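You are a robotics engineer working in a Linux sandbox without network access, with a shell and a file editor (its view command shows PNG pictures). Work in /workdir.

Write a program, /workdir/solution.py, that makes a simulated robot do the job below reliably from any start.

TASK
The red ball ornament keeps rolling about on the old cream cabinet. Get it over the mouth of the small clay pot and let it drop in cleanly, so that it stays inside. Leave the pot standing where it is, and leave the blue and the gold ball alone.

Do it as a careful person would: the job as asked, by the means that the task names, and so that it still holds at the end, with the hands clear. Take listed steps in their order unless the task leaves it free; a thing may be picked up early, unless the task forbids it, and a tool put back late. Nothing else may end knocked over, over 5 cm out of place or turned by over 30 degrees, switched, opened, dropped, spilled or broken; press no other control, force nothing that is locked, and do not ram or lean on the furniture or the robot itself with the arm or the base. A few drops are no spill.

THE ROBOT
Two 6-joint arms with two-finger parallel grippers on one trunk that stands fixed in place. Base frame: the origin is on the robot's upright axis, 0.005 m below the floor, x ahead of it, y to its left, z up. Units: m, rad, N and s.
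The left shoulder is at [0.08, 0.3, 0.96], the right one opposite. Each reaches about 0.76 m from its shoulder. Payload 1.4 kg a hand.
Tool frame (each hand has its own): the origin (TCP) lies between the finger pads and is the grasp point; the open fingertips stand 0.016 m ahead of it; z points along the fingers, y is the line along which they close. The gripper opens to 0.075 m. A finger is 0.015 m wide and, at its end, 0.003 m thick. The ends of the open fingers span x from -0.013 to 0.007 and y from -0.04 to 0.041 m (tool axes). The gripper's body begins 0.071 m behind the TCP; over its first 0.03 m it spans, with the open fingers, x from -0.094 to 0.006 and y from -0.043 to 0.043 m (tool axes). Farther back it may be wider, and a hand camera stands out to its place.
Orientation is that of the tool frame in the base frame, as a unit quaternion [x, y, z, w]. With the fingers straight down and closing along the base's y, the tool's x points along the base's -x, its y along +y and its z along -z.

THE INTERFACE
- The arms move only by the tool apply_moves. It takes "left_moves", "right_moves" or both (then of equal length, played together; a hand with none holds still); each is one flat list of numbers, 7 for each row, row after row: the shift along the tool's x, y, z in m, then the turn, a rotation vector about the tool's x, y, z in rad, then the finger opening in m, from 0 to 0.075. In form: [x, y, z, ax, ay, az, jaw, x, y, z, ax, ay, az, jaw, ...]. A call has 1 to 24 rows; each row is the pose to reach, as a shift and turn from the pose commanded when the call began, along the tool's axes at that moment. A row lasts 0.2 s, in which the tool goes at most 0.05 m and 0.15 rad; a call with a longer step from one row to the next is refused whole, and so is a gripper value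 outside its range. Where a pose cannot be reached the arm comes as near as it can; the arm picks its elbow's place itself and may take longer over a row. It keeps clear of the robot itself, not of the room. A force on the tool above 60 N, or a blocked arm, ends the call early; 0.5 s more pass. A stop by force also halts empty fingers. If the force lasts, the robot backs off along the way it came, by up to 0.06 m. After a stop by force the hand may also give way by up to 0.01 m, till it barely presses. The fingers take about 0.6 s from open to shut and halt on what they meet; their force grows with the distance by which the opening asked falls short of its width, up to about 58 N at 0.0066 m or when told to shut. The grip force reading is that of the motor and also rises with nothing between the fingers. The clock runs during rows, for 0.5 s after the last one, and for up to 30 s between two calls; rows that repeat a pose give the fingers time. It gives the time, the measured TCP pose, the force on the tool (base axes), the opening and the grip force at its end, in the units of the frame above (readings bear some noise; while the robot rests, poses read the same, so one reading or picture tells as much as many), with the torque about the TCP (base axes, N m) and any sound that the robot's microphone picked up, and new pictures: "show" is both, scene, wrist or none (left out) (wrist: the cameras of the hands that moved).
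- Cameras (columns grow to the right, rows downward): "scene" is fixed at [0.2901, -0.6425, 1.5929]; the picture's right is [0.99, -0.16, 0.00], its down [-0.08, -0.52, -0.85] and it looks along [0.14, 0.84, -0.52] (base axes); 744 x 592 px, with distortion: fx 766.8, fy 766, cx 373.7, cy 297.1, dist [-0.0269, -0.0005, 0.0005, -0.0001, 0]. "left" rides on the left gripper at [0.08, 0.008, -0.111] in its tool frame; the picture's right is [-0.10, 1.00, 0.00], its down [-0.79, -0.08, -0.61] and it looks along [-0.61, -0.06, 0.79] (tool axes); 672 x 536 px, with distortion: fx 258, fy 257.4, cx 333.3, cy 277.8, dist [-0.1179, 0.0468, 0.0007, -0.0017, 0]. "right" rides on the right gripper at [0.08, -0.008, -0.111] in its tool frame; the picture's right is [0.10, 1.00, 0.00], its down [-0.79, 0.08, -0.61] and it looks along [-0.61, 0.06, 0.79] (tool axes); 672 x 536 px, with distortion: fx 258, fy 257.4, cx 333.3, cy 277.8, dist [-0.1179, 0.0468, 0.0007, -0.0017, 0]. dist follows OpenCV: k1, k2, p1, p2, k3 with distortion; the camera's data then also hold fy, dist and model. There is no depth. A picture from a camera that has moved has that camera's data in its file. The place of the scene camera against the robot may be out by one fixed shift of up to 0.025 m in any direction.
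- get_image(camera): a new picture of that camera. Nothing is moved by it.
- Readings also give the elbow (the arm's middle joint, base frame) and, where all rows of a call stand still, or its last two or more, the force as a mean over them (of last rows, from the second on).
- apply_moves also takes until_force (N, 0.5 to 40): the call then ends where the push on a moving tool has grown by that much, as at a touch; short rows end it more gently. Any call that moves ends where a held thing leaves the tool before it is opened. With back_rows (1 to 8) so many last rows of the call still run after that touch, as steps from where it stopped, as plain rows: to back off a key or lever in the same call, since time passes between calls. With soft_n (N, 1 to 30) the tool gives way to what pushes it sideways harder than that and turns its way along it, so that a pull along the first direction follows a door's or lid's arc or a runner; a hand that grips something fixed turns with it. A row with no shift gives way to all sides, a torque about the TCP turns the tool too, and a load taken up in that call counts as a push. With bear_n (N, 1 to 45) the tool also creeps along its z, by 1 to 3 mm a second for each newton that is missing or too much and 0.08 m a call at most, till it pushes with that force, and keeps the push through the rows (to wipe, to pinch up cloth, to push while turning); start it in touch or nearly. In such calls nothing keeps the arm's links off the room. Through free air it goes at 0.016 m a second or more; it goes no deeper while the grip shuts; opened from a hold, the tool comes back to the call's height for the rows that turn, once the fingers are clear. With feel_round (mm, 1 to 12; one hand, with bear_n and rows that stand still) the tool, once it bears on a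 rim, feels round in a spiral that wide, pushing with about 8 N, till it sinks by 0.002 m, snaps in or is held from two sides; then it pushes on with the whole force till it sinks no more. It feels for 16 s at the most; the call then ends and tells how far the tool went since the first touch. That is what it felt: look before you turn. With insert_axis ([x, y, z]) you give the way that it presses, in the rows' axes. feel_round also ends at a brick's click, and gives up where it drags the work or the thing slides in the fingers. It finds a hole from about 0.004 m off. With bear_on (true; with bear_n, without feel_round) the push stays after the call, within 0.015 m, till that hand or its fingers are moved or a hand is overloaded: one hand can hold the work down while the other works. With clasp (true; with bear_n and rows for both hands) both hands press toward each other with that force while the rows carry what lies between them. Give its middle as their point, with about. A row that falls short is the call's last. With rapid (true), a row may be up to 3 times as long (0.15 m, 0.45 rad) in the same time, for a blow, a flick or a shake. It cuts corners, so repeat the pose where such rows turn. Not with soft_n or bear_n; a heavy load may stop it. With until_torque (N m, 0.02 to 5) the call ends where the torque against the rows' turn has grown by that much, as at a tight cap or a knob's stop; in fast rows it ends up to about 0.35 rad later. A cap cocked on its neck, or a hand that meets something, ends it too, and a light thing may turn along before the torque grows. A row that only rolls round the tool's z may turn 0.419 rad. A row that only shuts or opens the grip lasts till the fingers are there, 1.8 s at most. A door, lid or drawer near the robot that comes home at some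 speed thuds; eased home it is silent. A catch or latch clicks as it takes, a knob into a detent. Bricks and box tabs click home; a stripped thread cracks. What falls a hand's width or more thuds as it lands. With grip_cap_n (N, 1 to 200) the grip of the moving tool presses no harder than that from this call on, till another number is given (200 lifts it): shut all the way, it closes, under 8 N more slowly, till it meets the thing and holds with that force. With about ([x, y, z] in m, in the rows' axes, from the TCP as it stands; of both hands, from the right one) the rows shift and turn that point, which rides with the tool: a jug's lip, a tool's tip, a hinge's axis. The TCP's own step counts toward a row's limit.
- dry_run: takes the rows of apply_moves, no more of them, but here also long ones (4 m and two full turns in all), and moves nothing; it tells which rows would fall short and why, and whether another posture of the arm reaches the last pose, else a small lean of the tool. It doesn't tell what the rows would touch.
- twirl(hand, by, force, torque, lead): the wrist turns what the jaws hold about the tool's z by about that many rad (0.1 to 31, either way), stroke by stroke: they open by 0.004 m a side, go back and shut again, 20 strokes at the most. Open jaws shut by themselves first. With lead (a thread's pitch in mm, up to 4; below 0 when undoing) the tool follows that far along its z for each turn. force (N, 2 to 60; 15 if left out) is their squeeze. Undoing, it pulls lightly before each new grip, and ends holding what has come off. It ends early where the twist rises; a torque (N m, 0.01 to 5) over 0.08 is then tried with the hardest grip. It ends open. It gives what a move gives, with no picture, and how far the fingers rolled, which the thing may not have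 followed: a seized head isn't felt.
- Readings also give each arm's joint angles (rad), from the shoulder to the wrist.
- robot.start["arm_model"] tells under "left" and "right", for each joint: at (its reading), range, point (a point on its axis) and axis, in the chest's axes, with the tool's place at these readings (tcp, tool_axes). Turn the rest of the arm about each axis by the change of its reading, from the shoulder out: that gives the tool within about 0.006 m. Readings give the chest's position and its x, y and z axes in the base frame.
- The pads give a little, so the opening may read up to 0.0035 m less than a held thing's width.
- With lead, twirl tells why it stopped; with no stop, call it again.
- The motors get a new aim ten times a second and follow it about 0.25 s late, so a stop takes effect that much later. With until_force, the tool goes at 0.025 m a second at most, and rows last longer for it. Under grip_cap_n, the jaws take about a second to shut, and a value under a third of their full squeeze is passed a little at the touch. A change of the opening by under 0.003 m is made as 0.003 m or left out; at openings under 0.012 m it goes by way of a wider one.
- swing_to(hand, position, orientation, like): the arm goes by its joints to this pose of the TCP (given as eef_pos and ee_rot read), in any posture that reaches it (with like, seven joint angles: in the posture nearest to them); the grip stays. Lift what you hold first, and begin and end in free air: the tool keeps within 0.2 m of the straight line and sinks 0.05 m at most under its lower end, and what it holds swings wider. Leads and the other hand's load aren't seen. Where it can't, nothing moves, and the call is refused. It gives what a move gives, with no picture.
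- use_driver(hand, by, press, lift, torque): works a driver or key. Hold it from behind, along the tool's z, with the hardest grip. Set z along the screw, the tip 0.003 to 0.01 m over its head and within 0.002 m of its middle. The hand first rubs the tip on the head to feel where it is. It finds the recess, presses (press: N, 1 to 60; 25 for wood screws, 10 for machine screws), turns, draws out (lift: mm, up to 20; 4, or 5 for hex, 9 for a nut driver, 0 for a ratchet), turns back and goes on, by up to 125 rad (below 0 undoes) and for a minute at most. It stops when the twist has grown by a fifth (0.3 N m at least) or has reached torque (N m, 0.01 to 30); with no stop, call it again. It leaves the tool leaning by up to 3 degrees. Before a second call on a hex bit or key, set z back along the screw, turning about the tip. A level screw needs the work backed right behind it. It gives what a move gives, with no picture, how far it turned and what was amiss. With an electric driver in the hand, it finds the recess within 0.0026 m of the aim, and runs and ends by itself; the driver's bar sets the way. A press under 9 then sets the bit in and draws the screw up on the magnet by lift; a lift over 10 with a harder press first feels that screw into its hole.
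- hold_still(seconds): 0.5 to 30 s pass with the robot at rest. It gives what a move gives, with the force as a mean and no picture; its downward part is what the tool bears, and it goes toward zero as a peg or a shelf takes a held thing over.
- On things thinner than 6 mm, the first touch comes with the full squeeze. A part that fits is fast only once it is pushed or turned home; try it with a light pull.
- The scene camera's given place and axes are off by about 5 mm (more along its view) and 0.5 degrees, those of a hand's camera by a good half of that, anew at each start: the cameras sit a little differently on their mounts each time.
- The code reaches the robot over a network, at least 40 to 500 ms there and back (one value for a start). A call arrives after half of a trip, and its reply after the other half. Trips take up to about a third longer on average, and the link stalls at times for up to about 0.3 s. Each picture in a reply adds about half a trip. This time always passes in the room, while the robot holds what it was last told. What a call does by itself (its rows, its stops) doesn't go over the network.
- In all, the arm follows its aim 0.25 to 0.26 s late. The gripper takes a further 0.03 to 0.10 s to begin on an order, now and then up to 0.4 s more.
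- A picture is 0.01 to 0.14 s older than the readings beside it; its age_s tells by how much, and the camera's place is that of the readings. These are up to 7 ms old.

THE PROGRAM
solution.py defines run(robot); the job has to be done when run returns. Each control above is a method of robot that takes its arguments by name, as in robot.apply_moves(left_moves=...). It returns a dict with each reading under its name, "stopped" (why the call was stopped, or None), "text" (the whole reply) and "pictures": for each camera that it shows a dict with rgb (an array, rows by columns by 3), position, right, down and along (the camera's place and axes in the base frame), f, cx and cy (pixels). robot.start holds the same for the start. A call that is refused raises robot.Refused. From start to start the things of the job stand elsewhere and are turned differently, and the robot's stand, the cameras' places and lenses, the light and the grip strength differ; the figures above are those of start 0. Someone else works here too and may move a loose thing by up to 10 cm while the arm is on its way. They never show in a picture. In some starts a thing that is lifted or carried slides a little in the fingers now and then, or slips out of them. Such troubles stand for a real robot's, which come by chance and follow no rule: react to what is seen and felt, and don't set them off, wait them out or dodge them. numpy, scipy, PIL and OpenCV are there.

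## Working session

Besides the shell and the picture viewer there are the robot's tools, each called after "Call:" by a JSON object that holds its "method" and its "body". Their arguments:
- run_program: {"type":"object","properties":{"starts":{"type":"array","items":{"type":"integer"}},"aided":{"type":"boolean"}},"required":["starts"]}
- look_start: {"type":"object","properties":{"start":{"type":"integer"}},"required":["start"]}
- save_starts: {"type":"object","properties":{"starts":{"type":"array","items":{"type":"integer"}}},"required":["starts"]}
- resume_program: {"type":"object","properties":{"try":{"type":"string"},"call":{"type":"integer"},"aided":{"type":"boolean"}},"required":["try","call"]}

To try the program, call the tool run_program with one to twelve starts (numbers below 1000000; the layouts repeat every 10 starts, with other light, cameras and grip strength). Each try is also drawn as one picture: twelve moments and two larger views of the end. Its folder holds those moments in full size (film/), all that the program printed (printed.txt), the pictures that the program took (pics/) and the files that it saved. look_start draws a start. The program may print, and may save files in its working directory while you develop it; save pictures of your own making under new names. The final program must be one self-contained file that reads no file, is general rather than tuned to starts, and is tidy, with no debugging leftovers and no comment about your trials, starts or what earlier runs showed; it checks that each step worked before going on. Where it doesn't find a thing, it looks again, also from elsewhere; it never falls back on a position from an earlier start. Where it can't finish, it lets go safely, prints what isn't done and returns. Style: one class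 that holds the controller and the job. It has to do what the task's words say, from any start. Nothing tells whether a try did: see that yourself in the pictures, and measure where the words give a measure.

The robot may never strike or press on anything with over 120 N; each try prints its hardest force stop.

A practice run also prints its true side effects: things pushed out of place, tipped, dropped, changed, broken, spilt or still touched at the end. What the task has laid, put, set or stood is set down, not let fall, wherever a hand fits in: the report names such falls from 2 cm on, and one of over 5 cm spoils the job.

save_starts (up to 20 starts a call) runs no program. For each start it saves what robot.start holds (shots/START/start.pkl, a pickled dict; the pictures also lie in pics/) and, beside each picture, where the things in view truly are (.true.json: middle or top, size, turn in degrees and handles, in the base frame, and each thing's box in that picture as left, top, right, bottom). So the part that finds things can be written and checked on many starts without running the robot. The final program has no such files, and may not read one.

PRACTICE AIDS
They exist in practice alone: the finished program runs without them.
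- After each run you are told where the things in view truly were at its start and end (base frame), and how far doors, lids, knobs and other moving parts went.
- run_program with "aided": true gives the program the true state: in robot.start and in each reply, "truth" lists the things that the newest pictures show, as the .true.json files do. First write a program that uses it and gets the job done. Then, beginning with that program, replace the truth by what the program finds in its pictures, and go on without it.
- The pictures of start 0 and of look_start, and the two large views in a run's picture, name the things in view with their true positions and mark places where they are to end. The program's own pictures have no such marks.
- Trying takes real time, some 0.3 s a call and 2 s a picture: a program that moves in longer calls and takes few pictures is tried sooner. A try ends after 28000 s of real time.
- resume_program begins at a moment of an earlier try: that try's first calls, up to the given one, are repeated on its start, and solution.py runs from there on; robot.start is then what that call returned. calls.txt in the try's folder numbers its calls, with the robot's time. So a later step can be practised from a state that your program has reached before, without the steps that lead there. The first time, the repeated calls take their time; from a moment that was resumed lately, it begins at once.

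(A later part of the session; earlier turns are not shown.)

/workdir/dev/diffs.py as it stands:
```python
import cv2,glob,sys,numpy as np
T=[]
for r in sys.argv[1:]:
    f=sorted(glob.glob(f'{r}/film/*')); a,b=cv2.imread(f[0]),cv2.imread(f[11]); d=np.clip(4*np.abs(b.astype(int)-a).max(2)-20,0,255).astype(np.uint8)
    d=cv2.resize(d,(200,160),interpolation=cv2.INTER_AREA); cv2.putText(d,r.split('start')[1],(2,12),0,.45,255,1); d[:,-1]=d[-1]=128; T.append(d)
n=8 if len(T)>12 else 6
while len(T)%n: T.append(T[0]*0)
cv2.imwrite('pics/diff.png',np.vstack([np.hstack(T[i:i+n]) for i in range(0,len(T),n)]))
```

```bash
cd /workdir && sed -n 520,1100p core.py
```

```text
        bend = np.arccos(np.clip((span ** 2 - upper ** 2 - fore ** 2) / (2 * upper * fore), -1, 1))
        lean = np.arctan2(far, high) - np.arctan2(fore * np.sin(bend), upper + fore * np.cos(bend))
        pitch = np.arctan2(dot(link, out), link[:, 2]) % (2 * np.pi) - lean - bend
        back = np.cross(link, side)
        roll = np.arctan2(dot(back, axes[:, :, 1]), -dot(back, axes[:, :, 0]))
        elbow = shoulder + upper * (np.sin(lean)[:, None] * out + np.cos(lean)[:, None] * UP)
        angles = np.stack([lean, bend, pitch, np.arcsin(swing), roll], 1)
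        return angles, upper + fore - span, np.stack([wrist + 0.06 * back, knuckle, (knuckle + elbow) / 2], 1)

    def cylinders(self, name):
        """A thing or hand as upright cylinders: x, y, the upper end's height, the radius and the edge's rounding."""
        if name in SIDE:
            position, axes = self.pose(name)
            return [[*(position + axes @ [-0.04, 0, -0.08])[:2], position[2] + 0.3, 0.09, 0.0]]
        if name not in self.known:
            return []
        if name == "pot":
            return [[*self.place(name), POT_RADIUS * self.size(name), 0.0]]
        radius = BALL_RADIUS * self.size(name)
        crown = self.place(name) + radius * UP
        return [[*crown, radius, radius], [*(crown + HANGER * UP), 0.4 * radius, 0.0]]

    def clearance(self, points, names):
        """How far points are from the nearest of these things; below zero inside."""
        nearest = np.full(points.shape[:-1], np.inf)
        for x, y, height, width, rounding in itertools.chain(*map(self.cylinders, names)):
            beside = np.sqrt((points[..., 0] - x) ** 2 + (points[..., 1] - y) ** 2) - width + rounding
            above = points[..., 2] - height + rounding
            corner = (beside > 0) & (above > 0)
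            distance = np.where(corner, np.sqrt(beside ** 2 + above ** 2), np.maximum(beside, above))
            nearest = np.minimum(nearest, distance - rounding)
        return nearest

    def sight_line(self, eye, points):
        """By how much the lines from an eye to points pass the pot and the other balls; below zero if hidden."""
        return self.clearance(points + np.linspace(0, 1, 30)[:, None, None] ** 2 * (eye - points), BYSTANDERS).min(0)

    def assess(self, hand, positions, axes, gap, load=None, avoid=BYSTANDERS):
        """For real tool poses: ease of reach, room (1: all that is wanted, 0: none) and the hand's spheres."""
        arm = self.arm[hand]
        angles, spare, links = self.posture(arm, *self.as_read(hand, positions, axes))
        slack = np.minimum(angles - arm["range"][:, 0], arm["range"][:, 1] - angles).min(1)
        ease = np.minimum(spare / 0.02, slack / 0.15)
        back, face = FINGER + [0, gap / 2, 0], FINGER * [1, 0, 1] + [0, BALL_RADIUS, 0]
        finger = np.pad(np.vstack([back, (back + face) / 2, face]), ((0, 0), (0, 1)))
        spheres = np.vstack([finger, finger * [1, -1, 1, 1], BODY * [1, SIDE[hand], 1, 1]])
        wanted = np.minimum(0.006 + 0.16 * np.hypot(spheres[:, 0], spheres[:, 2]), 0.03)
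        centres = np.concatenate([positions[:, None] + spheres[:, :3] @ axes.transpose(0, 2, 1), links], 1)
        radius, wanted = np.r_[spheres[:, 3], [0.045] * 3], np.r_[wanted, [0.03] * 3]
        room = ((centres[..., 2] - radius - self.top) / np.minimum(wanted, 0.02)).min(1)
        if load is not None:
            centres = np.concatenate([centres, (positions + axes @ load)[:, None]], 1)
            radius, wanted = np.r_[radius, BALL_RADIUS * self.size("red")], np.r_[wanted, 0.025]
        room = np.minimum(room, ((self.clearance(centres, avoid) - radius) / wanted).min(1))
        return ease, room, (centres, radius)

    def plan(self, hand, target, point, gap, stand_off, steepness):
        """The best way to bring a point of the hand to a target.

        The hand comes from the stand-off along a line between its fingers: from
        behind them at steepness 0, from above at steepness 1."""
        toward = target - self.arm[hand]["base"]

        def rate(choices):
            swing, tilt, roll, steep = choices.T
            axes = attitude(np.arctan2(toward[1], toward[0]) + swing, tilt, roll)
            across, steep = axes[:, :, 1], np.clip(steep, min(steepness), max(steepness))
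            out = unit(steep[:, None] * (UP - across * across[:, 2:]) - (1 - steep[:, None]) * axes[:, :, 2])
            positions = target - axes @ point
            cost = (0.5 * swing ** 2 + 0.3 * roll ** 2 + 0.5 * (tilt - 0.55) ** 2 + 6 * across[:, 2] ** 2
                    + 0.2 * (steep - 0.5) ** 2)
            ease, room, (centres, radius) = self.assess(hand, positions, axes, gap)
            # What stands behind and beside the work is not mapped and may overhang: keep to the robot's side.
            limit = np.maximum(target[0] + 0.03 * ramp(centres[..., 2] - target[2], 0.08, 0), FREE_AHEAD)
            beyond = np.maximum(centres[..., 0] + radius - limit, 0).max(1)
            aside = np.maximum(np.abs(centres[..., 1]) + radius - max(abs(target[1]) + 0.07, FREE_ASIDE), 0).max(1)
            sight = self.sight_line(positions + axes @ self.pictures[hand]["offset"], target)
            cost += 100 * beyond + 20 * aside + 0.6 * ramp(sight, CLEAR_SIGHT, -CLEAR_SIGHT)
            cost += sum(3 * ramp(np.abs(across @ snag), 0.6, 0.95) for snag in self.snags)
            for part in (0.2, 0.5, 1.0):
                passing = self.assess(hand, positions + part * stand_off * out, axes, gap)
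                ease, room = np.minimum((ease, room), passing[:2])
            cost += 1.5 * (1 - np.minimum(ease, 1)) ** 2 + 6 * (1 - np.minimum(room, 1)) ** 2
            lack = np.maximum(0.15 - ease, 0) + np.maximum(0.15 - room, 0)
            return cost + 100 * (lack + (lack > 0)), lack, axes, out

        steps = np.array([0.2, 0.1, 0.3, 0.5])
        choices = grid(np.arange(-1.2, 1.3, 0.2), np.arange(0.2, 1.6, 0.1), np.arange(-1.2, 1.3, 0.3), steepness)
        for part in (0.5, 0.3, 0.15, 0.08, 0.04):
            best = choices[np.argsort(rate(choices)[0])[:8]]
            choices = (best[:, None] + part * steps * grid(*[[-1, 0, 1]] * 4)).reshape(-1, 4)
        cost, lack, axes, out = rate(choices)
        best = cost.argmin()
        return Approach(cost[best], lack[best] == 0, point, axes[best], out[best])

    def plan_grasp(self, hand, ball, point=FULL_GRIP):
        return self.plan(hand, ball, point, OPEN, STAND_OFF, (0.0, 0.8))

    def release_point(self):
        """Where the ball's middle is let go: its underside in the mouth, the fingers over the rim."""
        return self.place("pot") + 0.022 * UP

    def plan_drop(self, hand):
        point = FULL_GRIP if self.held is None else self.held
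        return self.plan(hand, self.release_point() + 0.005 * UP, point, 0.065, 0.03, (1.0,))

    # ---- Moving

    def play(self, paths, show=False, **options):
        """Run the hands along paths of poses as they are read. False if a call was cut short."""
        count = max(len(positions) for positions, _ in paths.values()) + 1
        before = {hand: self.reading(hand) for hand in paths}
        for first in range(0, count, 24):
            moves = {}
            for hand, (positions, axes) in paths.items():
                origin, frame = self.command[hand]
                rows = np.minimum(np.arange(first, min(first + 24, count)), len(positions) - 1)
                moves[hand + "_moves"] = np.c_[
                    (positions[rows] - origin) @ frame, turn_between(frame, axes[rows]),
                    np.full(len(rows), self.jaw[hand])].ravel().tolist()
                self.command[hand] = positions[rows[-1]], axes[rows[-1]]
            cameras = "wrist" if show and first + 24 >= count else "none"
            try:
                reply = self.robot.apply_moves(show=cameras, **moves, **options)
            except self.robot.Refused as refusal:
                reply = {"stopped": "refused", "text": str(refusal)}
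            self.now.update(reply)
            cut_short = reply["stopped"] or "out of reach" in reply["text"]
            if cut_short:
                break
        for hand, (origin, frame) in before.items():
            position, axes = self.reading(hand)
            if cut_short or np.linalg.norm(position - self.command[hand][0]) > 0.04:
                self.command[hand] = position, axes
            travel = np.linalg.norm(position - origin) + 0.2 * np.linalg.norm(turn_between(frame, axes))
            self.loosen(self.slot[hand], np.repeat([0.012, 0.03], 3) * np.sqrt(travel + 0.003))
        self.seen = set()
        for camera, picture in (reply.get("pictures") or {}).items():
            self.see(camera, picture)
        return not cut_short

    def shift(self, offset, axes=None, show=True, **options):
        """Move the working hand slowly by an offset, and turn it to the real axes if they are given."""
        position, frame = self.command[self.hand]
        turn = np.eye(3) if axes is None else self.pose(self.hand)[1].T @ axes
        path = interpolate([(position, frame), (position + offset, frame @ turn)], 0.008)
        return self.play({self.hand: path}, show, **options)

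    def set_jaw(self, opening, show=False, **options):
        self.jaw[self.hand] = opening
        return self.shift(np.zeros(3), show=show, **options)

    def ways_out(self, hand, position, axes):
        """Poses above and behind a pose, by which the hand may leave it or come to it."""
        home = unit((self.arm[hand]["base"] - position) * [1, 1, 0])
        shifts = [rise * UP + back * home for rise in (0, 0.03, 0.06, 0.09, 0.13) for back in (0, 0.05)]
        shifts += [length * unit(rise * UP - axes[:, 2]) for length in (0.03, 0.06, 0.1) for rise in (0, 1)]
        return [(position + shift, axes) for shift in shifts]

    def travel(self, hand, position, axes, show=False):
        """Go to a real pose by the short way that keeps best clear of everything."""
        load = self.held if hand == self.hand else None
        avoid = (OTHER[hand], *(THINGS if self.held is None else BYSTANDERS))
        gap = max(self.jaw[hand], self.now[hand + "_finger_gap"])
        ends = [self.corrected(hand, *self.command[hand]), (position, axes)]
        best, least = None, np.inf
        for vias in itertools.product(*(self.ways_out(hand, *end) for end in ends)):
            way = [ends[0], *vias, ends[1]]
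            positions, frames = interpolate([ends[0]] + way, 0.012)
            ease, room, _ = self.assess(hand, positions, frames, gap, load, avoid)
            if ease.min() < min(ease[0], 0.1) - 0.05 or room.min() < min(room[0], 0.3) - 0.1:
                continue
            steps = np.linalg.norm(np.diff(positions, axis=0), axis=1)
            cost = np.sum(steps + 0.3 * (1 - np.minimum(room[1:], 1)) ** 2)
            if cost < least:
                best, least = way, cost
        if best is None:
            return False
        way = [self.as_read(hand, *pose) for pose in best]
        return self.play({hand: interpolate(way, 0.03 if load is None else 0.016)}, show)

    def station(self, hand, pose):
        x, y, height, heading, tilt = pose
        return np.array([x, SIDE[hand] * y, self.top + height]), attitude(SIDE[hand] * heading, tilt)

    def go_to_station(self, hand, pose):
        position, axes = self.station(hand, pose)
        return np.linalg.norm(position - self.pose(hand)[0]) < 0.03 or self.travel(hand, position, axes)

    def raise_hands(self):
        """Draw both hands back from the cabinet's edge and lift them to look over the top."""
        paths = {}
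        for hand in SIDE:
            position, axes = self.command[hand]
            back = np.array([PARKED[0], position[1], position[2] + 0.015])
            way = [(position, axes), (back, axes), self.station(hand, RAISED), self.station(hand, LOOKOUTS[0])]
            paths[hand] = interpolate(way, 0.03)
        return self.play(paths)

    # ---- The job

    def ball_on_top(self):
        """Whether the newest pictures showed the ball, and outside the pot."""
        apart = np.linalg.norm((self.place("red") - self.place("pot"))[:2])
        return "red" in self.seen and "pot" in self.known and apart > 0.7 * POT_RADIUS

    def ball_at_rest(self, camera):
        """Watch the ball until it has stopped rolling. False if it is out of this camera's sight."""
        last = None
        for _ in range(15):
            self.look(camera, everywhere=True)
            if not self.ball_on_top():
                return False
            if last is not None and np.linalg.norm(self.place("red") - last) < 0.002:
                break
            last = self.place("red")
            self.robot.hold_still(seconds=0.5)
        return True

    def search(self):
        """Find the ball and the pot again, from one lookout after another."""
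        for pose, hand in itertools.product(LOOKOUTS, (self.hand, OTHER[self.hand])):
            if self.go_to_station(OTHER[hand], PARKED) and self.go_to_station(hand, pose):
                if self.ball_at_rest(hand) or self.ball_at_rest("scene"):
                    return True
        return False

    def best_grasp(self, hand):
        """The approach for the firmest grip that reach and room allow."""
        best = self.plan_grasp(hand, self.place("red"))
        for point, handicap in ((TIP_GRIP, 0.4), (EDGE_GRIP, 20)):
            if best.cost > handicap:
                grasp = self.plan_grasp(hand, self.place("red"), point)
                if grasp.cost + handicap < best.cost:
                    best = grasp._replace(cost=grasp.cost + handicap)
        return best

    def choose_grasp(self):
        """Choose the hand and its approach; a hand that cannot reach the pot has to pass the ball on."""
        grasp = {hand: self.best_grasp(hand) for hand in SIDE}
        drop = {hand: self.plan_drop(hand) for hand in SIDE}
        cost = {hand: grasp[hand].cost + min(drop[hand].cost, drop[OTHER[hand]].cost + 4)
                + np.linalg.norm(self.pose(hand)[0] - self.place("red")) for hand in SIDE if grasp[hand].fits}
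        if not cost or not any(approach.fits for approach in drop.values()):
            return None
        self.hand = min(cost, key=cost.get)
        return grasp[self.hand]

    def gap_to(self, target, point):
        """From a point of the working hand to a target, in base axes."""
        position, axes = self.pose(self.hand)
        return target - position - axes @ point

    def ball_tracked(self):
        """Whether the hand's newest picture has the ball, or has another thing in front of its place."""
        return "red" in self.seen or self.sight_line(self.eye(self.hand)[0], self.place("red"))[0] < CLEAR_SIGHT / 2

    def close_in(self, grasp):
        """Bring the open fingers round the ball in shrinking steps. False if the ball or the room is gone."""
        ball = self.place("red")
        stand_offs = [0.06, 0.04, 0.022, 0.01, 0.002]
        step = self.gap_to(ball, grasp.point) + stand_offs[0] * grasp.out
        for count in range(18):
            if not self.shift(step, grasp.axes if stand_offs[0] > 0.03 else None) or not self.ball_tracked():
                return False
            goal = self.place("red") - grasp.axes @ grasp.point
            room = self.assess(self.hand, goal[None], grasp.axes[None], OPEN)[1][0]
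            if room < 0.05 or np.linalg.norm((self.place("red") - ball)[:2]) > 0.015:
                return False
            error = self.gap_to(self.place("red"), grasp.point)
            if np.all(np.abs(error @ grasp.axes + [0, 0, 0.002]) < GRIP_TOLERANCE * max(1, count / 9)):
                return True
            centred = abs(error @ grasp.axes[:, 1]) < 0.005
            while len(stand_offs) > 1 and centred and -error @ grasp.out < stand_offs[0] + 0.01:
                stand_offs.pop(0)
            # Small steps are cut back, since joints that stick overshoot when they come free.
            step = (error + stand_offs[0] * grasp.out) * (1 if len(stand_offs) > 1 else 0.7)
        return False

    def holding(self):
        """Whether the ball is still between the fingers; if not, they open again."""
        gap, force = self.now[self.hand + "_finger_gap"], self.now[self.hand + "_gripper_force"]
        if self.held is not None and force > 1 and gap > (0.004 if "red" in self.seen else 1.5 * BALL_RADIUS):
            return True
        self.held = None
        self.set_jaw(OPEN)
        return False

    def sits_well(self, leeway):
        """Whether the ball is amid the pads, with no finger held off it by the hanger."""
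        excess = self.now[self.hand + "_finger_gap"] - 2 * BALL_RADIUS * self.size("red")
        if excess > 0.003 + 0.0015 * len(self.snags):
            self.snags.append(self.pose(self.hand)[1][:, 1])
            return False
        return np.abs(self.held - FULL_GRIP).max() <= leeway

    def free_spots(self):
        """Places for the ball between the things, and so surely on the top, but clear of them all."""
        ball = self.place("red")
        others = np.array([[*self.place(thing)[:2], ball[2]] for thing in self.known - {"red"}])
        ends = [(a + b) / 2 for a, b in itertools.combinations_with_replacement(others, 2)]
        spots = [ball + part * (end - ball) for end in ends for part in (0.15, 0.3, 0.5, 0.75, 1.0)]
        return [spot for spot in spots if np.linalg.norm(others - spot, axis=1).min() > 0.11]

    def slide_clear(self):
        """Skim the poorly held ball over the top, if there is a spot where it is easier to grip."""
        ball, axes = self.place("red"), self.pose(self.hand)[1]
        best, least = None, min(self.plan_grasp(hand, ball).cost for hand in SIDE)
        for spot in self.free_spots():
            grasp = {hand: self.plan_grasp(hand, spot) for hand in SIDE}
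            cost = min(approach.cost for approach in grasp.values()) + 10 * np.linalg.norm(spot - ball)
            for lift, frame in itertools.product((0.002 * UP, 0.01 * UP), (axes, grasp[self.hand].axes)):
                way = [(ball, axes), (ball + lift, axes), (spot + lift, frame), (spot, frame)]
                spots, frames = interpolate(way[:1] + way, 0.01)
                ease, room, _ = self.assess(self.hand, spots - frames @ self.held, frames, OPEN, self.held)
                if cost < least and ease.min() > min(ease[0], 0.2) - 0.1 and room.min() > min(room[0], 0.3) - 0.05:
                    best, least = way, cost
        if best is None:
            return
        for spot, frame in zip(*interpolate(best, 0.02)):
            if not self.shift(self.gap_to(spot, self.held), frame) or not self.holding():
                return
            self.state[self.slot["red"][:2]] = spot[:2]
        self.snags = [best[-1][1] @ axes.T @ snag for snag in self.snags]

    def pick_up(self, grasp, leeway):
        """Grip the ball and lift it if it sits well on the pads. Otherwise the open hand backs off again."""
        ball = self.place("red")
        start = ball - grasp.axes @ grasp.point + STAND_OFF * grasp.out
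        if not (self.go_to_station(OTHER[self.hand], PARKED) and self.travel(self.hand, start, grasp.axes, show=True)):
            return False
        if not self.seen:
            return False
        if "red" not in self.seen:
            self.look("scene")
        if not self.ball_tracked() or np.linalg.norm((self.place("red") - ball)[:2]) > 0.02:
            return False
        if self.close_in(grasp):
            self.held = grasp.point
            self.set_jaw(0.0, show=True, grip_cap_n=GRIP_FORCE)
            if self.holding() and not self.sits_well(leeway):
                self.slide_clear()
            elif self.held is not None:
                self.snags = []
                self.shift(0.025 * grasp.out + SAG * UP)
                if self.holding():
                    return True
        rise = max(start[2] - self.pose(self.hand)[0][2], 0)
        self.let_go(rise * grasp.out / grasp.out[2])
        return False

    def carry_to_pot(self, axes):
        """Hold the ball over the mouth and lower it there. False if the pot or the ball has moved."""
        pot = self.place("pot")
        if not self.travel(self.hand, self.release_point() + 0.035 * UP - axes @ self.held, axes, show=True):
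            return False
        heights = [0.02, 0.009, 0.002]
        for count in range(12):
            if "pot" not in self.seen:
                self.look(self.hand, "scene")
            if not self.holding() or "pot" not in self.seen or np.linalg.norm(self.place("pot") - pot) > 0.02:
                return False
            error = self.gap_to(self.release_point(), self.held)
            aside, slack = np.linalg.norm(error[:2]), max(1, count / 6)
            if aside < 0.004 * slack and abs(error[2]) < 0.007 * slack:
                return True
            if len(heights) > 1 and aside < 0.006 * slack and -error[2] < heights[0] + 0.008:
                heights.pop(0)
            if not self.shift((error + heights[0] * UP) * (1 if len(heights) > 1 else 0.7)):
                return False
        return False

    def let_go(self, out):
        """Open a little so that the ball leaves without a push, then draw away."""
        if self.held is not None:
            self.held = None
            self.set_jaw(min(self.now[self.hand + "_finger_gap"] + 0.014, OPEN))
            self.robot.hold_still(seconds=0.5)
        self.shift(out, show=False)
        self.jaw[self.hand] = OPEN

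    def look_for_pot(self):
        """With the ball in the hand, find the pot again."""
        for pose in (None, *LOOKOUTS):
            if pose is None or self.go_to_station(self.hand, pose):
                self.look(self.hand, "scene", everywhere=True)
            if not self.holding() or "pot" in self.seen:
                return "pot" in self.seen
        return False

    def deliver(self):
        """Carry the ball to the pot and let it drop. False if it was not let go there."""
        for _ in range(4):
            drop = self.plan_drop(self.hand)
            if not drop.fits:
                break
            if self.carry_to_pot(drop.axes):
                self.let_go(0.03 * UP)
                return True
            if not self.holding() or not ("pot" in self.seen or self.look_for_pot()) or self.held is None:
                break
        return False

    def set_down(self):
        """Put the ball on a free spot, if possible one that both hands reach."""
        spots = self.free_spots() + [self.place("red")]
        spots.sort(key=lambda spot: sum(self.plan_grasp(hand, spot).cost for hand in SIDE))
        for spot in spots:
            _, fits, point, axes, out = self.plan_grasp(self.hand, spot, self.held)
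            if fits and self.travel(self.hand, spot - axes @ point + 0.04 * out, axes, show=True):
                for height in (0.015, 0.005, 0.0):
                    if self.holding():
                        self.shift(self.gap_to(spot + height * out, self.held))
                self.let_go(STAND_OFF * out)
                self.state[self.slot["red"][:2]] = spot[:2]
            if self.held is None or not self.holding():
                return

    def viewpoints(self, hand):
        """Poses from which the hand's camera looks steeply into the pot, the best first."""
        mouth, picture = self.place("pot"), self.pictures[hand]
        out = unit((mouth - self.arm[hand]["base"]) * [1, 1, 0])
        slope, swing, tilt, roll = np.radians(
            grid([46, 52, 58, 65], np.arange(-45, 46, 15), np.arange(15, 96, 5), np.arange(-90, 91, 30))).T
        sight = np.cos(slope)[:, None] * out - np.sin(slope)[:, None] * UP
        axes = attitude(np.arctan2(out[1], out[0]) + swing, tilt, roll)
        positions = mouth - 0.2 * sight - axes @ picture["offset"]
        u, v = project(picture, np.einsum("ni,nij->nj", sight, axes @ picture["axes"])).T
        in_view = (np.abs(u - picture["cx"]) < picture["cx"] - 70) & (v > 60) & (v < picture["cy"] - 70)
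        ease, room, _ = self.assess(hand, positions, axes, OPEN)
        cost = np.linalg.norm(turn_between(self.pose(hand)[1], axes), axis=1) - 3 * slope
        fine = np.flatnonzero(in_view & (ease > 0.3) & (room > 1) & (positions[:, 0] < max(mouth[0], 0.6)))
        return [(positions[i], axes[i]) for i in fine[np.argsort(cost[fine])]]

    def ball_in_pot(self):
        """Look into the pot with either hand, and with the scene camera."""
        for hand in (self.hand, OTHER[self.hand]):
            poses = self.viewpoints(hand)[:3]
            if poses and self.go_to_station(OTHER[hand], PARKED):
                if any(self.travel(hand, *pose, show=True) for pose in poses) and self.shows_ball_in_pot(hand):
                    return True
            self.look("scene", everywhere=True)
            if self.ball_on_top():
                return False
            if self.shows_ball_in_pot("scene"):
                return True
        return False

    def work(self):
        """Do the job. Returns what is not done, or None."""
        self.see("scene", self.now["pictures"]["scene"], everywhere=True)
        raised = self.raise_hands()
        self.look(*SIDE, everywhere=True)
        found = raised and self.ball_on_top()
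        for attempt in range(10):
            if not found and not self.search():
                if "pot" not in self.known:
                    return "the clay pot was not found"
                return None if self.ball_in_pot() else "the red ball was seen neither on the cabinet nor in the pot"
            grasp = self.choose_grasp()
            if grasp is None:
                return "no hand can safely reach both the red ball and the pot"
            if self.pick_up(grasp, 0.009 + 0.0005 * attempt):
                if self.deliver() and self.ball_in_pot():
                    return None
                if self.held is not None:
                    self.set_down()
                if self.held is not None:
                    return "the red ball could be brought neither to the pot nor back down"
            found = self.ball_at_rest(self.hand)
        return "the red ball got away at every attempt"

    def run(self):
        trouble = self.work()
        if self.held is not None:
            self.set_down()
        for hand in (self.hand, OTHER[self.hand]) * 2:
            self.go_to_station(hand, PARKED)
        print(f"Not done: {trouble}." if trouble else "Done: the red ball lies in the clay pot.")


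def run(robot):
    BallIntoPot(robot).run()
```

```bash
cd /workdir && cp core.py solution.py && cp core.py dev/core_v12.py && python - <<'E'
import ast,re
src=open('solution.py').read()
t=ast.parse(src)
names=[n.name for n in ast.walk(t) if isinstance(n,ast.FunctionDef)]
consts=[x.id for n in t.body if isinstance(n,ast.Assign) for tg in n.targets for x in ast.walk(tg) if isinstance(x,ast.Name)]
for n in names+consts:
    if len(re.findall(r'\b'+n+r'\b',src))<2: print('unused',n)
print(max(len(l) for l in src.splitlines()), 'open(' in src, src.count('print('))
E
```

```text
unused __init__
119 False 1
```

Call:
{"method": "run_program", "body": {"starts": [2000,2001,2002,2003,2004,2005,2006,2007,2008,2009]}}

```text
start 2000: the program ran to its end; ended at 60 s after 22 calls; force stops 0; side effects: none; picture: runs/022_start2000/film.png
truly, at the start (base frame, m): ball ornament middle [0.455, 0.252, 0.935], turned 93.0 degrees; clay pot middle [0.577, 0.04, 0.952], turned -117.0 degrees; ball ornament middle [0.549, 0.376, 0.935], turned 179.0 degrees; old cabinet left drawer middle [0.567, 0.232, 0.761], slid to 0.0 (shut 0.0, open 0.38); old cabinet right drawer middle [0.56, -0.147, 0.761], slid to 0.0 (shut 0.0, open 0.38); ball ornament middle [0.718, -0.195, 0.935], turned 179.0 degrees
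truly, at the end (base frame, m): ball ornament middle [0.574, 0.045, 0.938], turned 50.0 degrees; clay pot middle [0.577, 0.04, 0.952], turned -117.0 degrees; ball ornament middle [0.549, 0.376, 0.935], turned 179.0 degrees; old cabinet left drawer middle [0.567, 0.232, 0.761], slid to 0.0 (shut 0.0, open 0.38); old cabinet right drawer middle [0.56, -0.147, 0.761], slid to 0.0 (shut 0.0, open 0.38)
truly, parts that move: old cabinet left drawer slides from 0 (shut) to 380 (open) mm: 0 at the start, 0 to 0 on the way, 0 at the end; old cabinet right drawer slides from 0 (shut) to 380 (open) mm: 0 at the start, 0 to 0 on the way, 0 at the end
Done: the red ball lies in the clay pot.

start 2001: the program ran to its end; ended at 55 s after 22 calls; force stops 0; side effects: none; picture: runs/022_start2001/film.png
truly, at the start (base frame, m): ball ornament middle [0.653, -0.117, 0.931], turned 30.0 degrees; clay pot middle [0.568, -0.289, 0.947], turned 134.0 degrees; old cabinet right drawer middle [0.561, -0.171, 0.756], slid to 0.0 (shut 0.0, open 0.38); old cabinet left drawer middle [0.578, 0.208, 0.756], slid to 0.0 (shut 0.0, open 0.38); ball ornament middle [0.549, 0.007, 0.931], turned 177.0 degrees; ball ornament middle [0.719, -0.224, 0.931], turned 177.0 degrees
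truly, at the end (base frame, m): ball ornament middle [0.569, -0.29, 0.936], turned 23.0 degrees; clay pot middle [0.568, -0.289, 0.947], turned 134.0 degrees; old cabinet right drawer middle [0.561, -0.171, 0.756], slid to 0.0 (shut 0.0, open 0.38); old cabinet left drawer middle [0.578, 0.208, 0.756], slid to 0.0 (shut 0.0, open 0.38); ball ornament middle [0.549, 0.007, 0.931], turned 177.0 degrees
truly, parts that move: old cabinet right drawer slides from 0 (shut) to 380 (open) mm: 0 at the start, 0 to 0 on the way, 0 at the end; old cabinet left drawer slides from 0 (shut) to 380 (open) mm: 0 at the start, 0 to 0 on the way, 0 at the end
Done: the red ball lies in the clay pot.

start 2002: the program ran to its end; ended at 53 s after 22 calls; force stops 0; side effects: none; picture: runs/022_start2002/film.png
truly, at the start (base frame, m): ball ornament middle [0.611, 0.13, 0.926], turned -45.0 degrees; clay pot middle [0.495, 0.127, 0.943], turned 10.0 degrees; ball ornament middle [0.535, 0.378, 0.926], turned 179.0 degrees; old cabinet left drawer middle [0.553, 0.21, 0.752], slid to 0.0 (shut 0.0, open 0.38); old cabinet right drawer middle [0.546, -0.169, 0.752], slid to 0.0 (shut 0.0, open 0.38); ball ornament middle [0.705, -0.217, 0.926], turned 179.0 degrees
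truly, at the end (base frame, m): ball ornament middle [0.493, 0.128, 0.93], turned -35.0 degrees; clay pot middle [0.495, 0.128, 0.943], turned 10.0 degrees; ball ornament middle [0.535, 0.378, 0.926], turned 179.0 degrees; old cabinet right drawer middle [0.546, -0.169, 0.752], slid to 0.0 (shut 0.0, open 0.38); old cabinet left drawer middle [0.553, 0.21, 0.752], slid to 0.0 (shut 0.0, open 0.38); ball ornament middle [0.705, -0.217, 0.926], turned 179.0 degrees
truly, parts that move: old cabinet left drawer slides from 0 (shut) to 380 (open) mm: 0 at the start, 0 to 0 on the way, 0 at the end; old cabinet right drawer slides from 0 (shut) to 380 (open) mm: 0 at the start, 0 to 0 on the way, 0 at the end
Done: the red ball lies in the clay pot.

start 2003: the program ran to its end; ended at 51 s after 22 calls; force stops 0; side effects: none; picture: runs/022_start2003/film.png
truly, at the start (base frame, m): ball ornament middle [0.649, -0.072, 0.936], turned 34.0 degrees; clay pot middle [0.623, -0.303, 0.951], turned -91.0 degrees; old cabinet left drawer middle [0.552, 0.234, 0.763], slid to 0.0 (shut 0.0, open 0.38); old cabinet right drawer middle [0.572, -0.145, 0.763], slid to 0.0 (shut 0.0, open 0.38); ball ornament middle [0.543, 0.027, 0.936], turned -177.0 degrees; ball ornament middle [0.734, -0.182, 0.936], turned -177.0 degrees
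truly, at the end (base frame, m): ball ornament middle [0.619, -0.306, 0.939], turned 47.0 degrees; clay pot middle [0.623, -0.303, 0.951], turned -91.0 degrees; old cabinet left drawer middle [0.552, 0.234, 0.763], slid to 0.0 (shut 0.0, open 0.38); ball ornament middle [0.543, 0.027, 0.936], turned -177.0 degrees; old cabinet right drawer middle [0.572, -0.145, 0.763], slid to 0.0 (shut 0.0, open 0.38)
truly, parts that move: old cabinet left drawer slides from 0 (shut) to 380 (open) mm: 0 at the start, 0 to 0 on the way, 0 at the end; old cabinet right drawer slides from 0 (shut) to 380 (open) mm: 0 at the start, 0 to 0 on the way, 0 at the end
Done: the red ball lies in the clay pot.

start 2004: the program ran to its end; ended at 48 s after 22 calls; force stops 0; side effects: none; picture: runs/022_start2004/film.png
truly, at the start (base frame, m): ball ornament middle [0.521, -0.157, 0.923], turned -24.0 degrees; clay pot middle [0.632, -0.221, 0.939], turned -80.0 degrees; old cabinet left drawer middle [0.627, 0.187, 0.749], slid to 0.0 (shut 0.0, open 0.38); old cabinet right drawer middle [0.608, -0.192, 0.749], slid to 0.0 (shut 0.0, open 0.38); ball ornament middle [0.596, -0.033, 0.923], turned 177.0 degrees
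truly, at the end (base frame, m): ball ornament middle [0.633, -0.224, 0.924], turned -115.0 degrees; clay pot middle [0.632, -0.221, 0.939], turned -80.0 degrees; old cabinet right drawer middle [0.608, -0.192, 0.749], slid to 0.0 (shut 0.0, open 0.38); old cabinet left drawer middle [0.627, 0.187, 0.749], slid to 0.0 (shut 0.0, open 0.38); ball ornament middle [0.596, -0.033, 0.923], turned 177.0 degrees
truly, parts that move: old cabinet left drawer slides from 0 (shut) to 380 (open) mm: 0 at the start, 0 to 0 on the way, 0 at the end; old cabinet right drawer slides from 0 (shut) to 380 (open) mm: 0 at the start, 0 to 0 on the way, 0 at the end
Done: the red ball lies in the clay pot.

start 2005: the program ran to its end; ended at 55 s after 23 calls; force stops 0; side effects: none; picture: runs/022_start2005/film.png
truly, at the start (base frame, m): ball ornament middle [0.503, 0.183, 0.932], turned -175.0 degrees; clay pot middle [0.684, -0.004, 0.948], turned 138.0 degrees; ball ornament middle [0.517, 0.272, 0.932], turned -173.0 degrees; old cabinet left drawer middle [0.601, 0.307, 0.759], slid to 0.0 (shut 0.0, open 0.38); old cabinet right drawer middle [0.644, -0.07, 0.759], slid to 0.0 (shut 0.0, open 0.38)
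truly, at the end (base frame, m): ball ornament middle [0.683, -0.001, 0.936], turned -155.0 degrees; clay pot middle [0.683, -0.003, 0.948], turned 138.0 degrees; ball ornament middle [0.517, 0.272, 0.932], turned -173.0 degrees; old cabinet left drawer middle [0.601, 0.307, 0.759], slid to 0.0 (shut 0.0, open 0.38)
truly, parts that move: old cabinet left drawer slides from 0 (shut) to 380 (open) mm: 0 at the start, 0 to 0 on the way, 0 at the end; old cabinet right drawer slides from 0 (shut) to 380 (open) mm: 0 at the start, 0 to 0 on the way, 0 at the end
Done: the red ball lies in the clay pot.

start 2006: the program ran to its end; ended at 84 s after 38 calls; force stops 0; side effects: none; picture: runs/022_start2006/film.png
truly, at the start (base frame, m): ball ornament middle [0.643, 0.045, 0.94], turned -69.0 degrees; clay pot middle [0.543, -0.152, 0.957], turned -58.0 degrees; old cabinet left drawer middle [0.6, 0.279, 0.766], slid to 0.0 (shut 0.0, open 0.38); ball ornament middle [0.596, 0.145, 0.94], turned -173.0 degrees; old cabinet right drawer middle [0.646, -0.098, 0.766], slid to 0.0 (shut 0.0, open 0.38)
truly, at the end (base frame, m): ball ornament middle [0.536, -0.151, 0.944], turned -89.0 degrees; clay pot middle [0.543, -0.152, 0.957], turned -58.0 degrees; ball ornament middle [0.596, 0.145, 0.94], turned -173.0 degrees; old cabinet left drawer middle [0.6, 0.279, 0.766], slid to 0.0 (shut 0.0, open 0.38)
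truly, parts that move: old cabinet left drawer slides from 0 (shut) to 380 (open) mm: 0 at the start, 0 to 0 on the way, 0 at the end; old cabinet right drawer slides from 0 (shut) to 380 (open) mm: 0 at the start, 0 to 0 on the way, 0 at the end
Done: the red ball lies in the clay pot.

start 2007: the program ran to its end; ended at 57 s after 21 calls; force stops 0; side effects: none; picture: runs/022_start2007/film.png
truly, at the start (base frame, m): ball ornament middle [0.516, 0.046, 0.921], turned 136.0 degrees; clay pot middle [0.498, -0.096, 0.936], turned -26.0 degrees; old cabinet right drawer middle [0.538, -0.149, 0.747], slid to 0.0 (shut 0.0, open 0.38); old cabinet left drawer middle [0.58, 0.228, 0.747], slid to 0.0 (shut 0.0, open 0.38); ball ornament middle [0.618, 0.199, 0.921], turned 174.0 degrees; ball ornament middle [0.691, -0.212, 0.921], turned 174.0 degrees
truly, at the end (base frame, m): ball ornament middle [0.499, -0.093, 0.924], turned 102.0 degrees; clay pot middle [0.498, -0.096, 0.936], turned -26.0 degrees; old cabinet right drawer middle [0.538, -0.149, 0.747], slid to 0.0 (shut 0.0, open 0.38); ball ornament middle [0.618, 0.199, 0.921], turned 174.0 degrees; old cabinet left drawer middle [0.58, 0.228, 0.747], slid to 0.0 (shut 0.0, open 0.38); ball ornament middle [0.691, -0.212, 0.921], turned 174.0 degrees
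truly, parts that move: old cabinet right drawer slides from 0 (shut) to 380 (open) mm: 0 at the start, 0 to 0 on the way, 0 at the end; old cabinet left drawer slides from 0 (shut) to 380 (open) mm: 0 at the start, 0 to 0 on the way, 0 at the end
Done: the red ball lies in the clay pot.

start 2008: the program ran to its end; ended at 55 s after 25 calls; force stops 0; side effects: none; picture: runs/022_start2008/film.png
truly, at the start (base frame, m): ball ornament middle [0.585, -0.051, 0.927], turned -60.0 degrees; clay pot middle [0.512, -0.257, 0.943], turned -130.0 degrees; old cabinet left drawer middle [0.65, 0.21, 0.753], slid to 0.0 (shut 0.0, open 0.38); ball ornament middle [0.62, 0.099, 0.927], turned 175.0 degrees; old cabinet right drawer middle [0.617, -0.168, 0.753], slid to 0.0 (shut 0.0, open 0.38)
truly, at the end (base frame, m): ball ornament middle [0.514, -0.261, 0.931], turned -87.0 degrees; clay pot middle [0.512, -0.257, 0.943], turned -130.0 degrees; ball ornament middle [0.62, 0.099, 0.927], turned 175.0 degrees; old cabinet right drawer middle [0.617, -0.168, 0.753], slid to 0.0 (shut 0.0, open 0.38); old cabinet left drawer middle [0.65, 0.21, 0.753], slid to 0.0 (shut 0.0, open 0.38)
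truly, parts that move: old cabinet left drawer slides from 0 (shut) to 380 (open) mm: 0 at the start, 0 to 0 on the way, 0 at the end; old cabinet right drawer slides from 0 (shut) to 380 (open) mm: 0 at the start, 0 to 0 on the way, 0 at the end
Done: the red ball lies in the clay pot.

start 2009: the program ran to its end; ended at 51 s after 22 calls; force stops 0; side effects: none; picture: runs/022_start2009/film.png
truly, at the start (base frame, m): ball ornament middle [0.423, -0.06, 0.932], turned 73.0 degrees; clay pot middle [0.437, -0.207, 0.947], turned -90.0 degrees; ball ornament middle [0.552, 0.158, 0.932], turned 177.0 degrees; old cabinet left drawer middle [0.578, 0.242, 0.759], slid to 0.0 (shut 0.0, open 0.38); old cabinet right drawer middle [0.555, -0.137, 0.759], slid to 0.0 (shut 0.0, open 0.38); ball ornament middle [0.712, -0.192, 0.932], turned 177.0 degrees
truly, at the end (base frame, m): ball ornament middle [0.438, -0.206, 0.935], turned 45.0 degrees; clay pot middle [0.437, -0.207, 0.947], turned -90.0 degrees; ball ornament middle [0.552, 0.158, 0.932], turned 177.0 degrees; old cabinet left drawer middle [0.578, 0.242, 0.759], slid to 0.0 (shut 0.0, open 0.38); old cabinet right drawer middle [0.555, -0.137, 0.759], slid to 0.0 (shut 0.0, open 0.38)
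truly, parts that move: old cabinet left drawer slides from 0 (shut) to 380 (open) mm: 0 at the start, 0 to 0 on the way, 0 at the end; old cabinet right drawer slides from 0 (shut) to 380 (open) mm: 0 at the start, 0 to 0 on the way, 0 at the end
Done: the red ball lies in the clay pot.
```

View /workdir/runs/022_start2006/film.png

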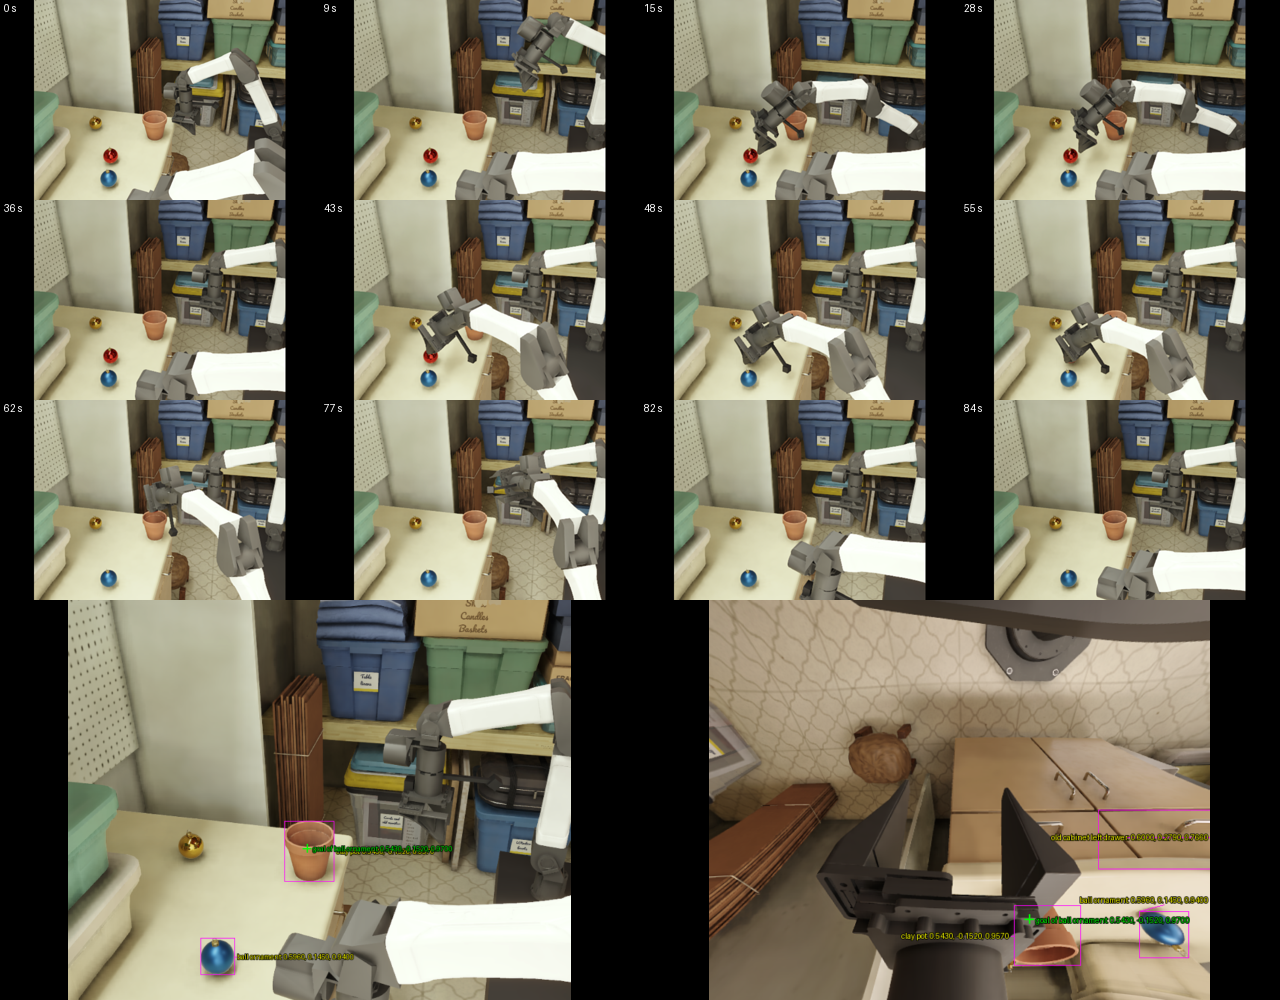

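```bash
cd /workdir && python dev/diffs.py runs/022_* ; cat runs/022_start2006/calls.txt | cut -c1-200; ls runs/022_start2006 runs/022_start2006/pics | head -80; cat dev/sheet.py
```

```text
1 4.4 s apply_moves
2 4.5 s get_image
3 5.0 s get_image
4 9.3 s apply_moves
5 13.2 s apply_moves
6 14.9 s apply_moves
7 16.4 s apply_moves
8 17.9 s apply_moves
9 19.8 s apply_moves
10 21.4 s apply_moves
11 22.9 s apply_moves
12 24.2 s apply_moves
13 25.2 s apply_moves
14 28.3 s apply_moves
15 28.5 s get_image
16 29.9 s hold_still
17 30.0 s get_image
18 36.2 s apply_moves
19 40.7 s apply_moves
20 42.7 s apply_moves
21 44.7 s apply_moves
22 46.5 s apply_moves
23 48.1 s apply_moves
24 49.4 s apply_moves
25 50.6 s apply_moves
26 51.9 s apply_moves
27 54.6 s apply_moves
28 56.7 s apply_moves
29 61.8 s apply_moves
30 63.5 s apply_moves
31 65.0 s apply_moves
32 66.6 s apply_moves
33 68.9 s apply_moves
34 70.0 s hold_still
35 71.7 s apply_moves
36 76.6 s apply_moves
37 82.5 s apply_moves
38 83.9 s apply_moves
runs/022_start2006:
calls.txt
film
film.png
pics
printed.txt
solution.py

runs/022_start2006/pics:
000_left.json
000_left.png
000_right.json
000_right.png
000_scene.json
000_scene.png
002_left.json
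002_left.png
003_right.json
003_right.png
006_right.json
006_right.png
007_right.json
007_right.png
009_right.json
009_right.png
010_right.json
010_right.png
011_right.json
011_right.png
012_right.json
012_right.png
014_right.json
014_right.png
015_right.json
015_right.png
016_right.json
016_right.png
019_right.json
019_right.png
021_right.json
021_right.png
024_left.json
024_left.png
025_left.json
025_left.png
027_left.json
027_left.png
028_left.json
028_left.png
029_left.json
029_left.png
031_left.json
031_left.png
032_left.json
032_left.png
033_left.json
033_left.png
034_left.json
034_left.png
036_left.json
036_left.png
037_left.json
037_left.png
039_left.json
039_left.png
040_left.json
040_left.png
041_left.json
041_left.png
046_left.json
046_left.png
import sys; sys.path.insert(0,'/workdir')
from common import *
ims=[]
for spec in sys.argv[1:]:
    run,idx=spec.split(':')
    log=pickle.load(open(f'/workdir/runs/{run}/log.pkl','rb'))
    for i in map(int,idx.split(',')):
        for c,p in (log[i][2].get('pictures') or {}).items():
            im=p['rgb'][:,:,::-1]
            im=cv2.resize(im,(672,536)) if c=='scene' else im[::-1,::-1].copy()
            cv2.putText(im,f'{run} #{i} {c}',(5,22),0,.7,(0,0,255),2); ims.append(im)
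while len(ims)%3: ims.append(ims[0]*0)
out=np.vstack([np.hstack(ims[i:i+3]) for i in range(0,len(ims),3)])
cv2.imwrite('/workdir/pics/ov.png',cv2.resize(out,None,fx=.75,fy=.75,interpolation=cv2.INTER_AREA))
```

```bash
cd /workdir && python - <<'E'
import cv2,glob,numpy as np
fs=sorted(glob.glob('runs/022_start2006/pics/*_right.png'))[5:]+sorted(glob.glob('runs/022_start2006/pics/*_left.png'))[8:11]+sorted(glob.glob('runs/022_start2006/pics/*_left.png'))[-1:]
ims=[]
for f in fs:
    im=cv2.imread(f)[::-1,::-1].copy(); cv2.putText(im,f.split('/')[-1],(5,25),0,.9,(0,0,255),2); ims.append(im)
while len(ims)%4: ims.append(ims[0]*0)
out=np.vstack([np.hstack(ims[i:i+4]) for i in range(0,len(ims),4)])
cv2.imwrite('pics/a2006.png',cv2.resize(out,None,fx=.6,fy=.6,interpolation=cv2.INTER_AREA))
ims=[]
for d in sorted(glob.glob('runs/022_*')):
    f=sorted(glob.glob(d+'/pics/*.png'))[-1]
    im=cv2.resize(cv2.imread(f),(672,536))[::-1,::-1].copy(); cv2.putText(im,d[-4:],(5,25),0,.9,(0,0,255),2); ims.append(im)
while len(ims)%4: ims.append(ims[0]*0)
out=np.vstack([np.hstack(ims[i:i+4]) for i in range(0,len(ims),4)])
cv2.imwrite('pics/last022.png',cv2.resize(out,None,fx=.55,fy=.55,interpolation=cv2.INTER_AREA))
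E
```

```text
(no output)
```

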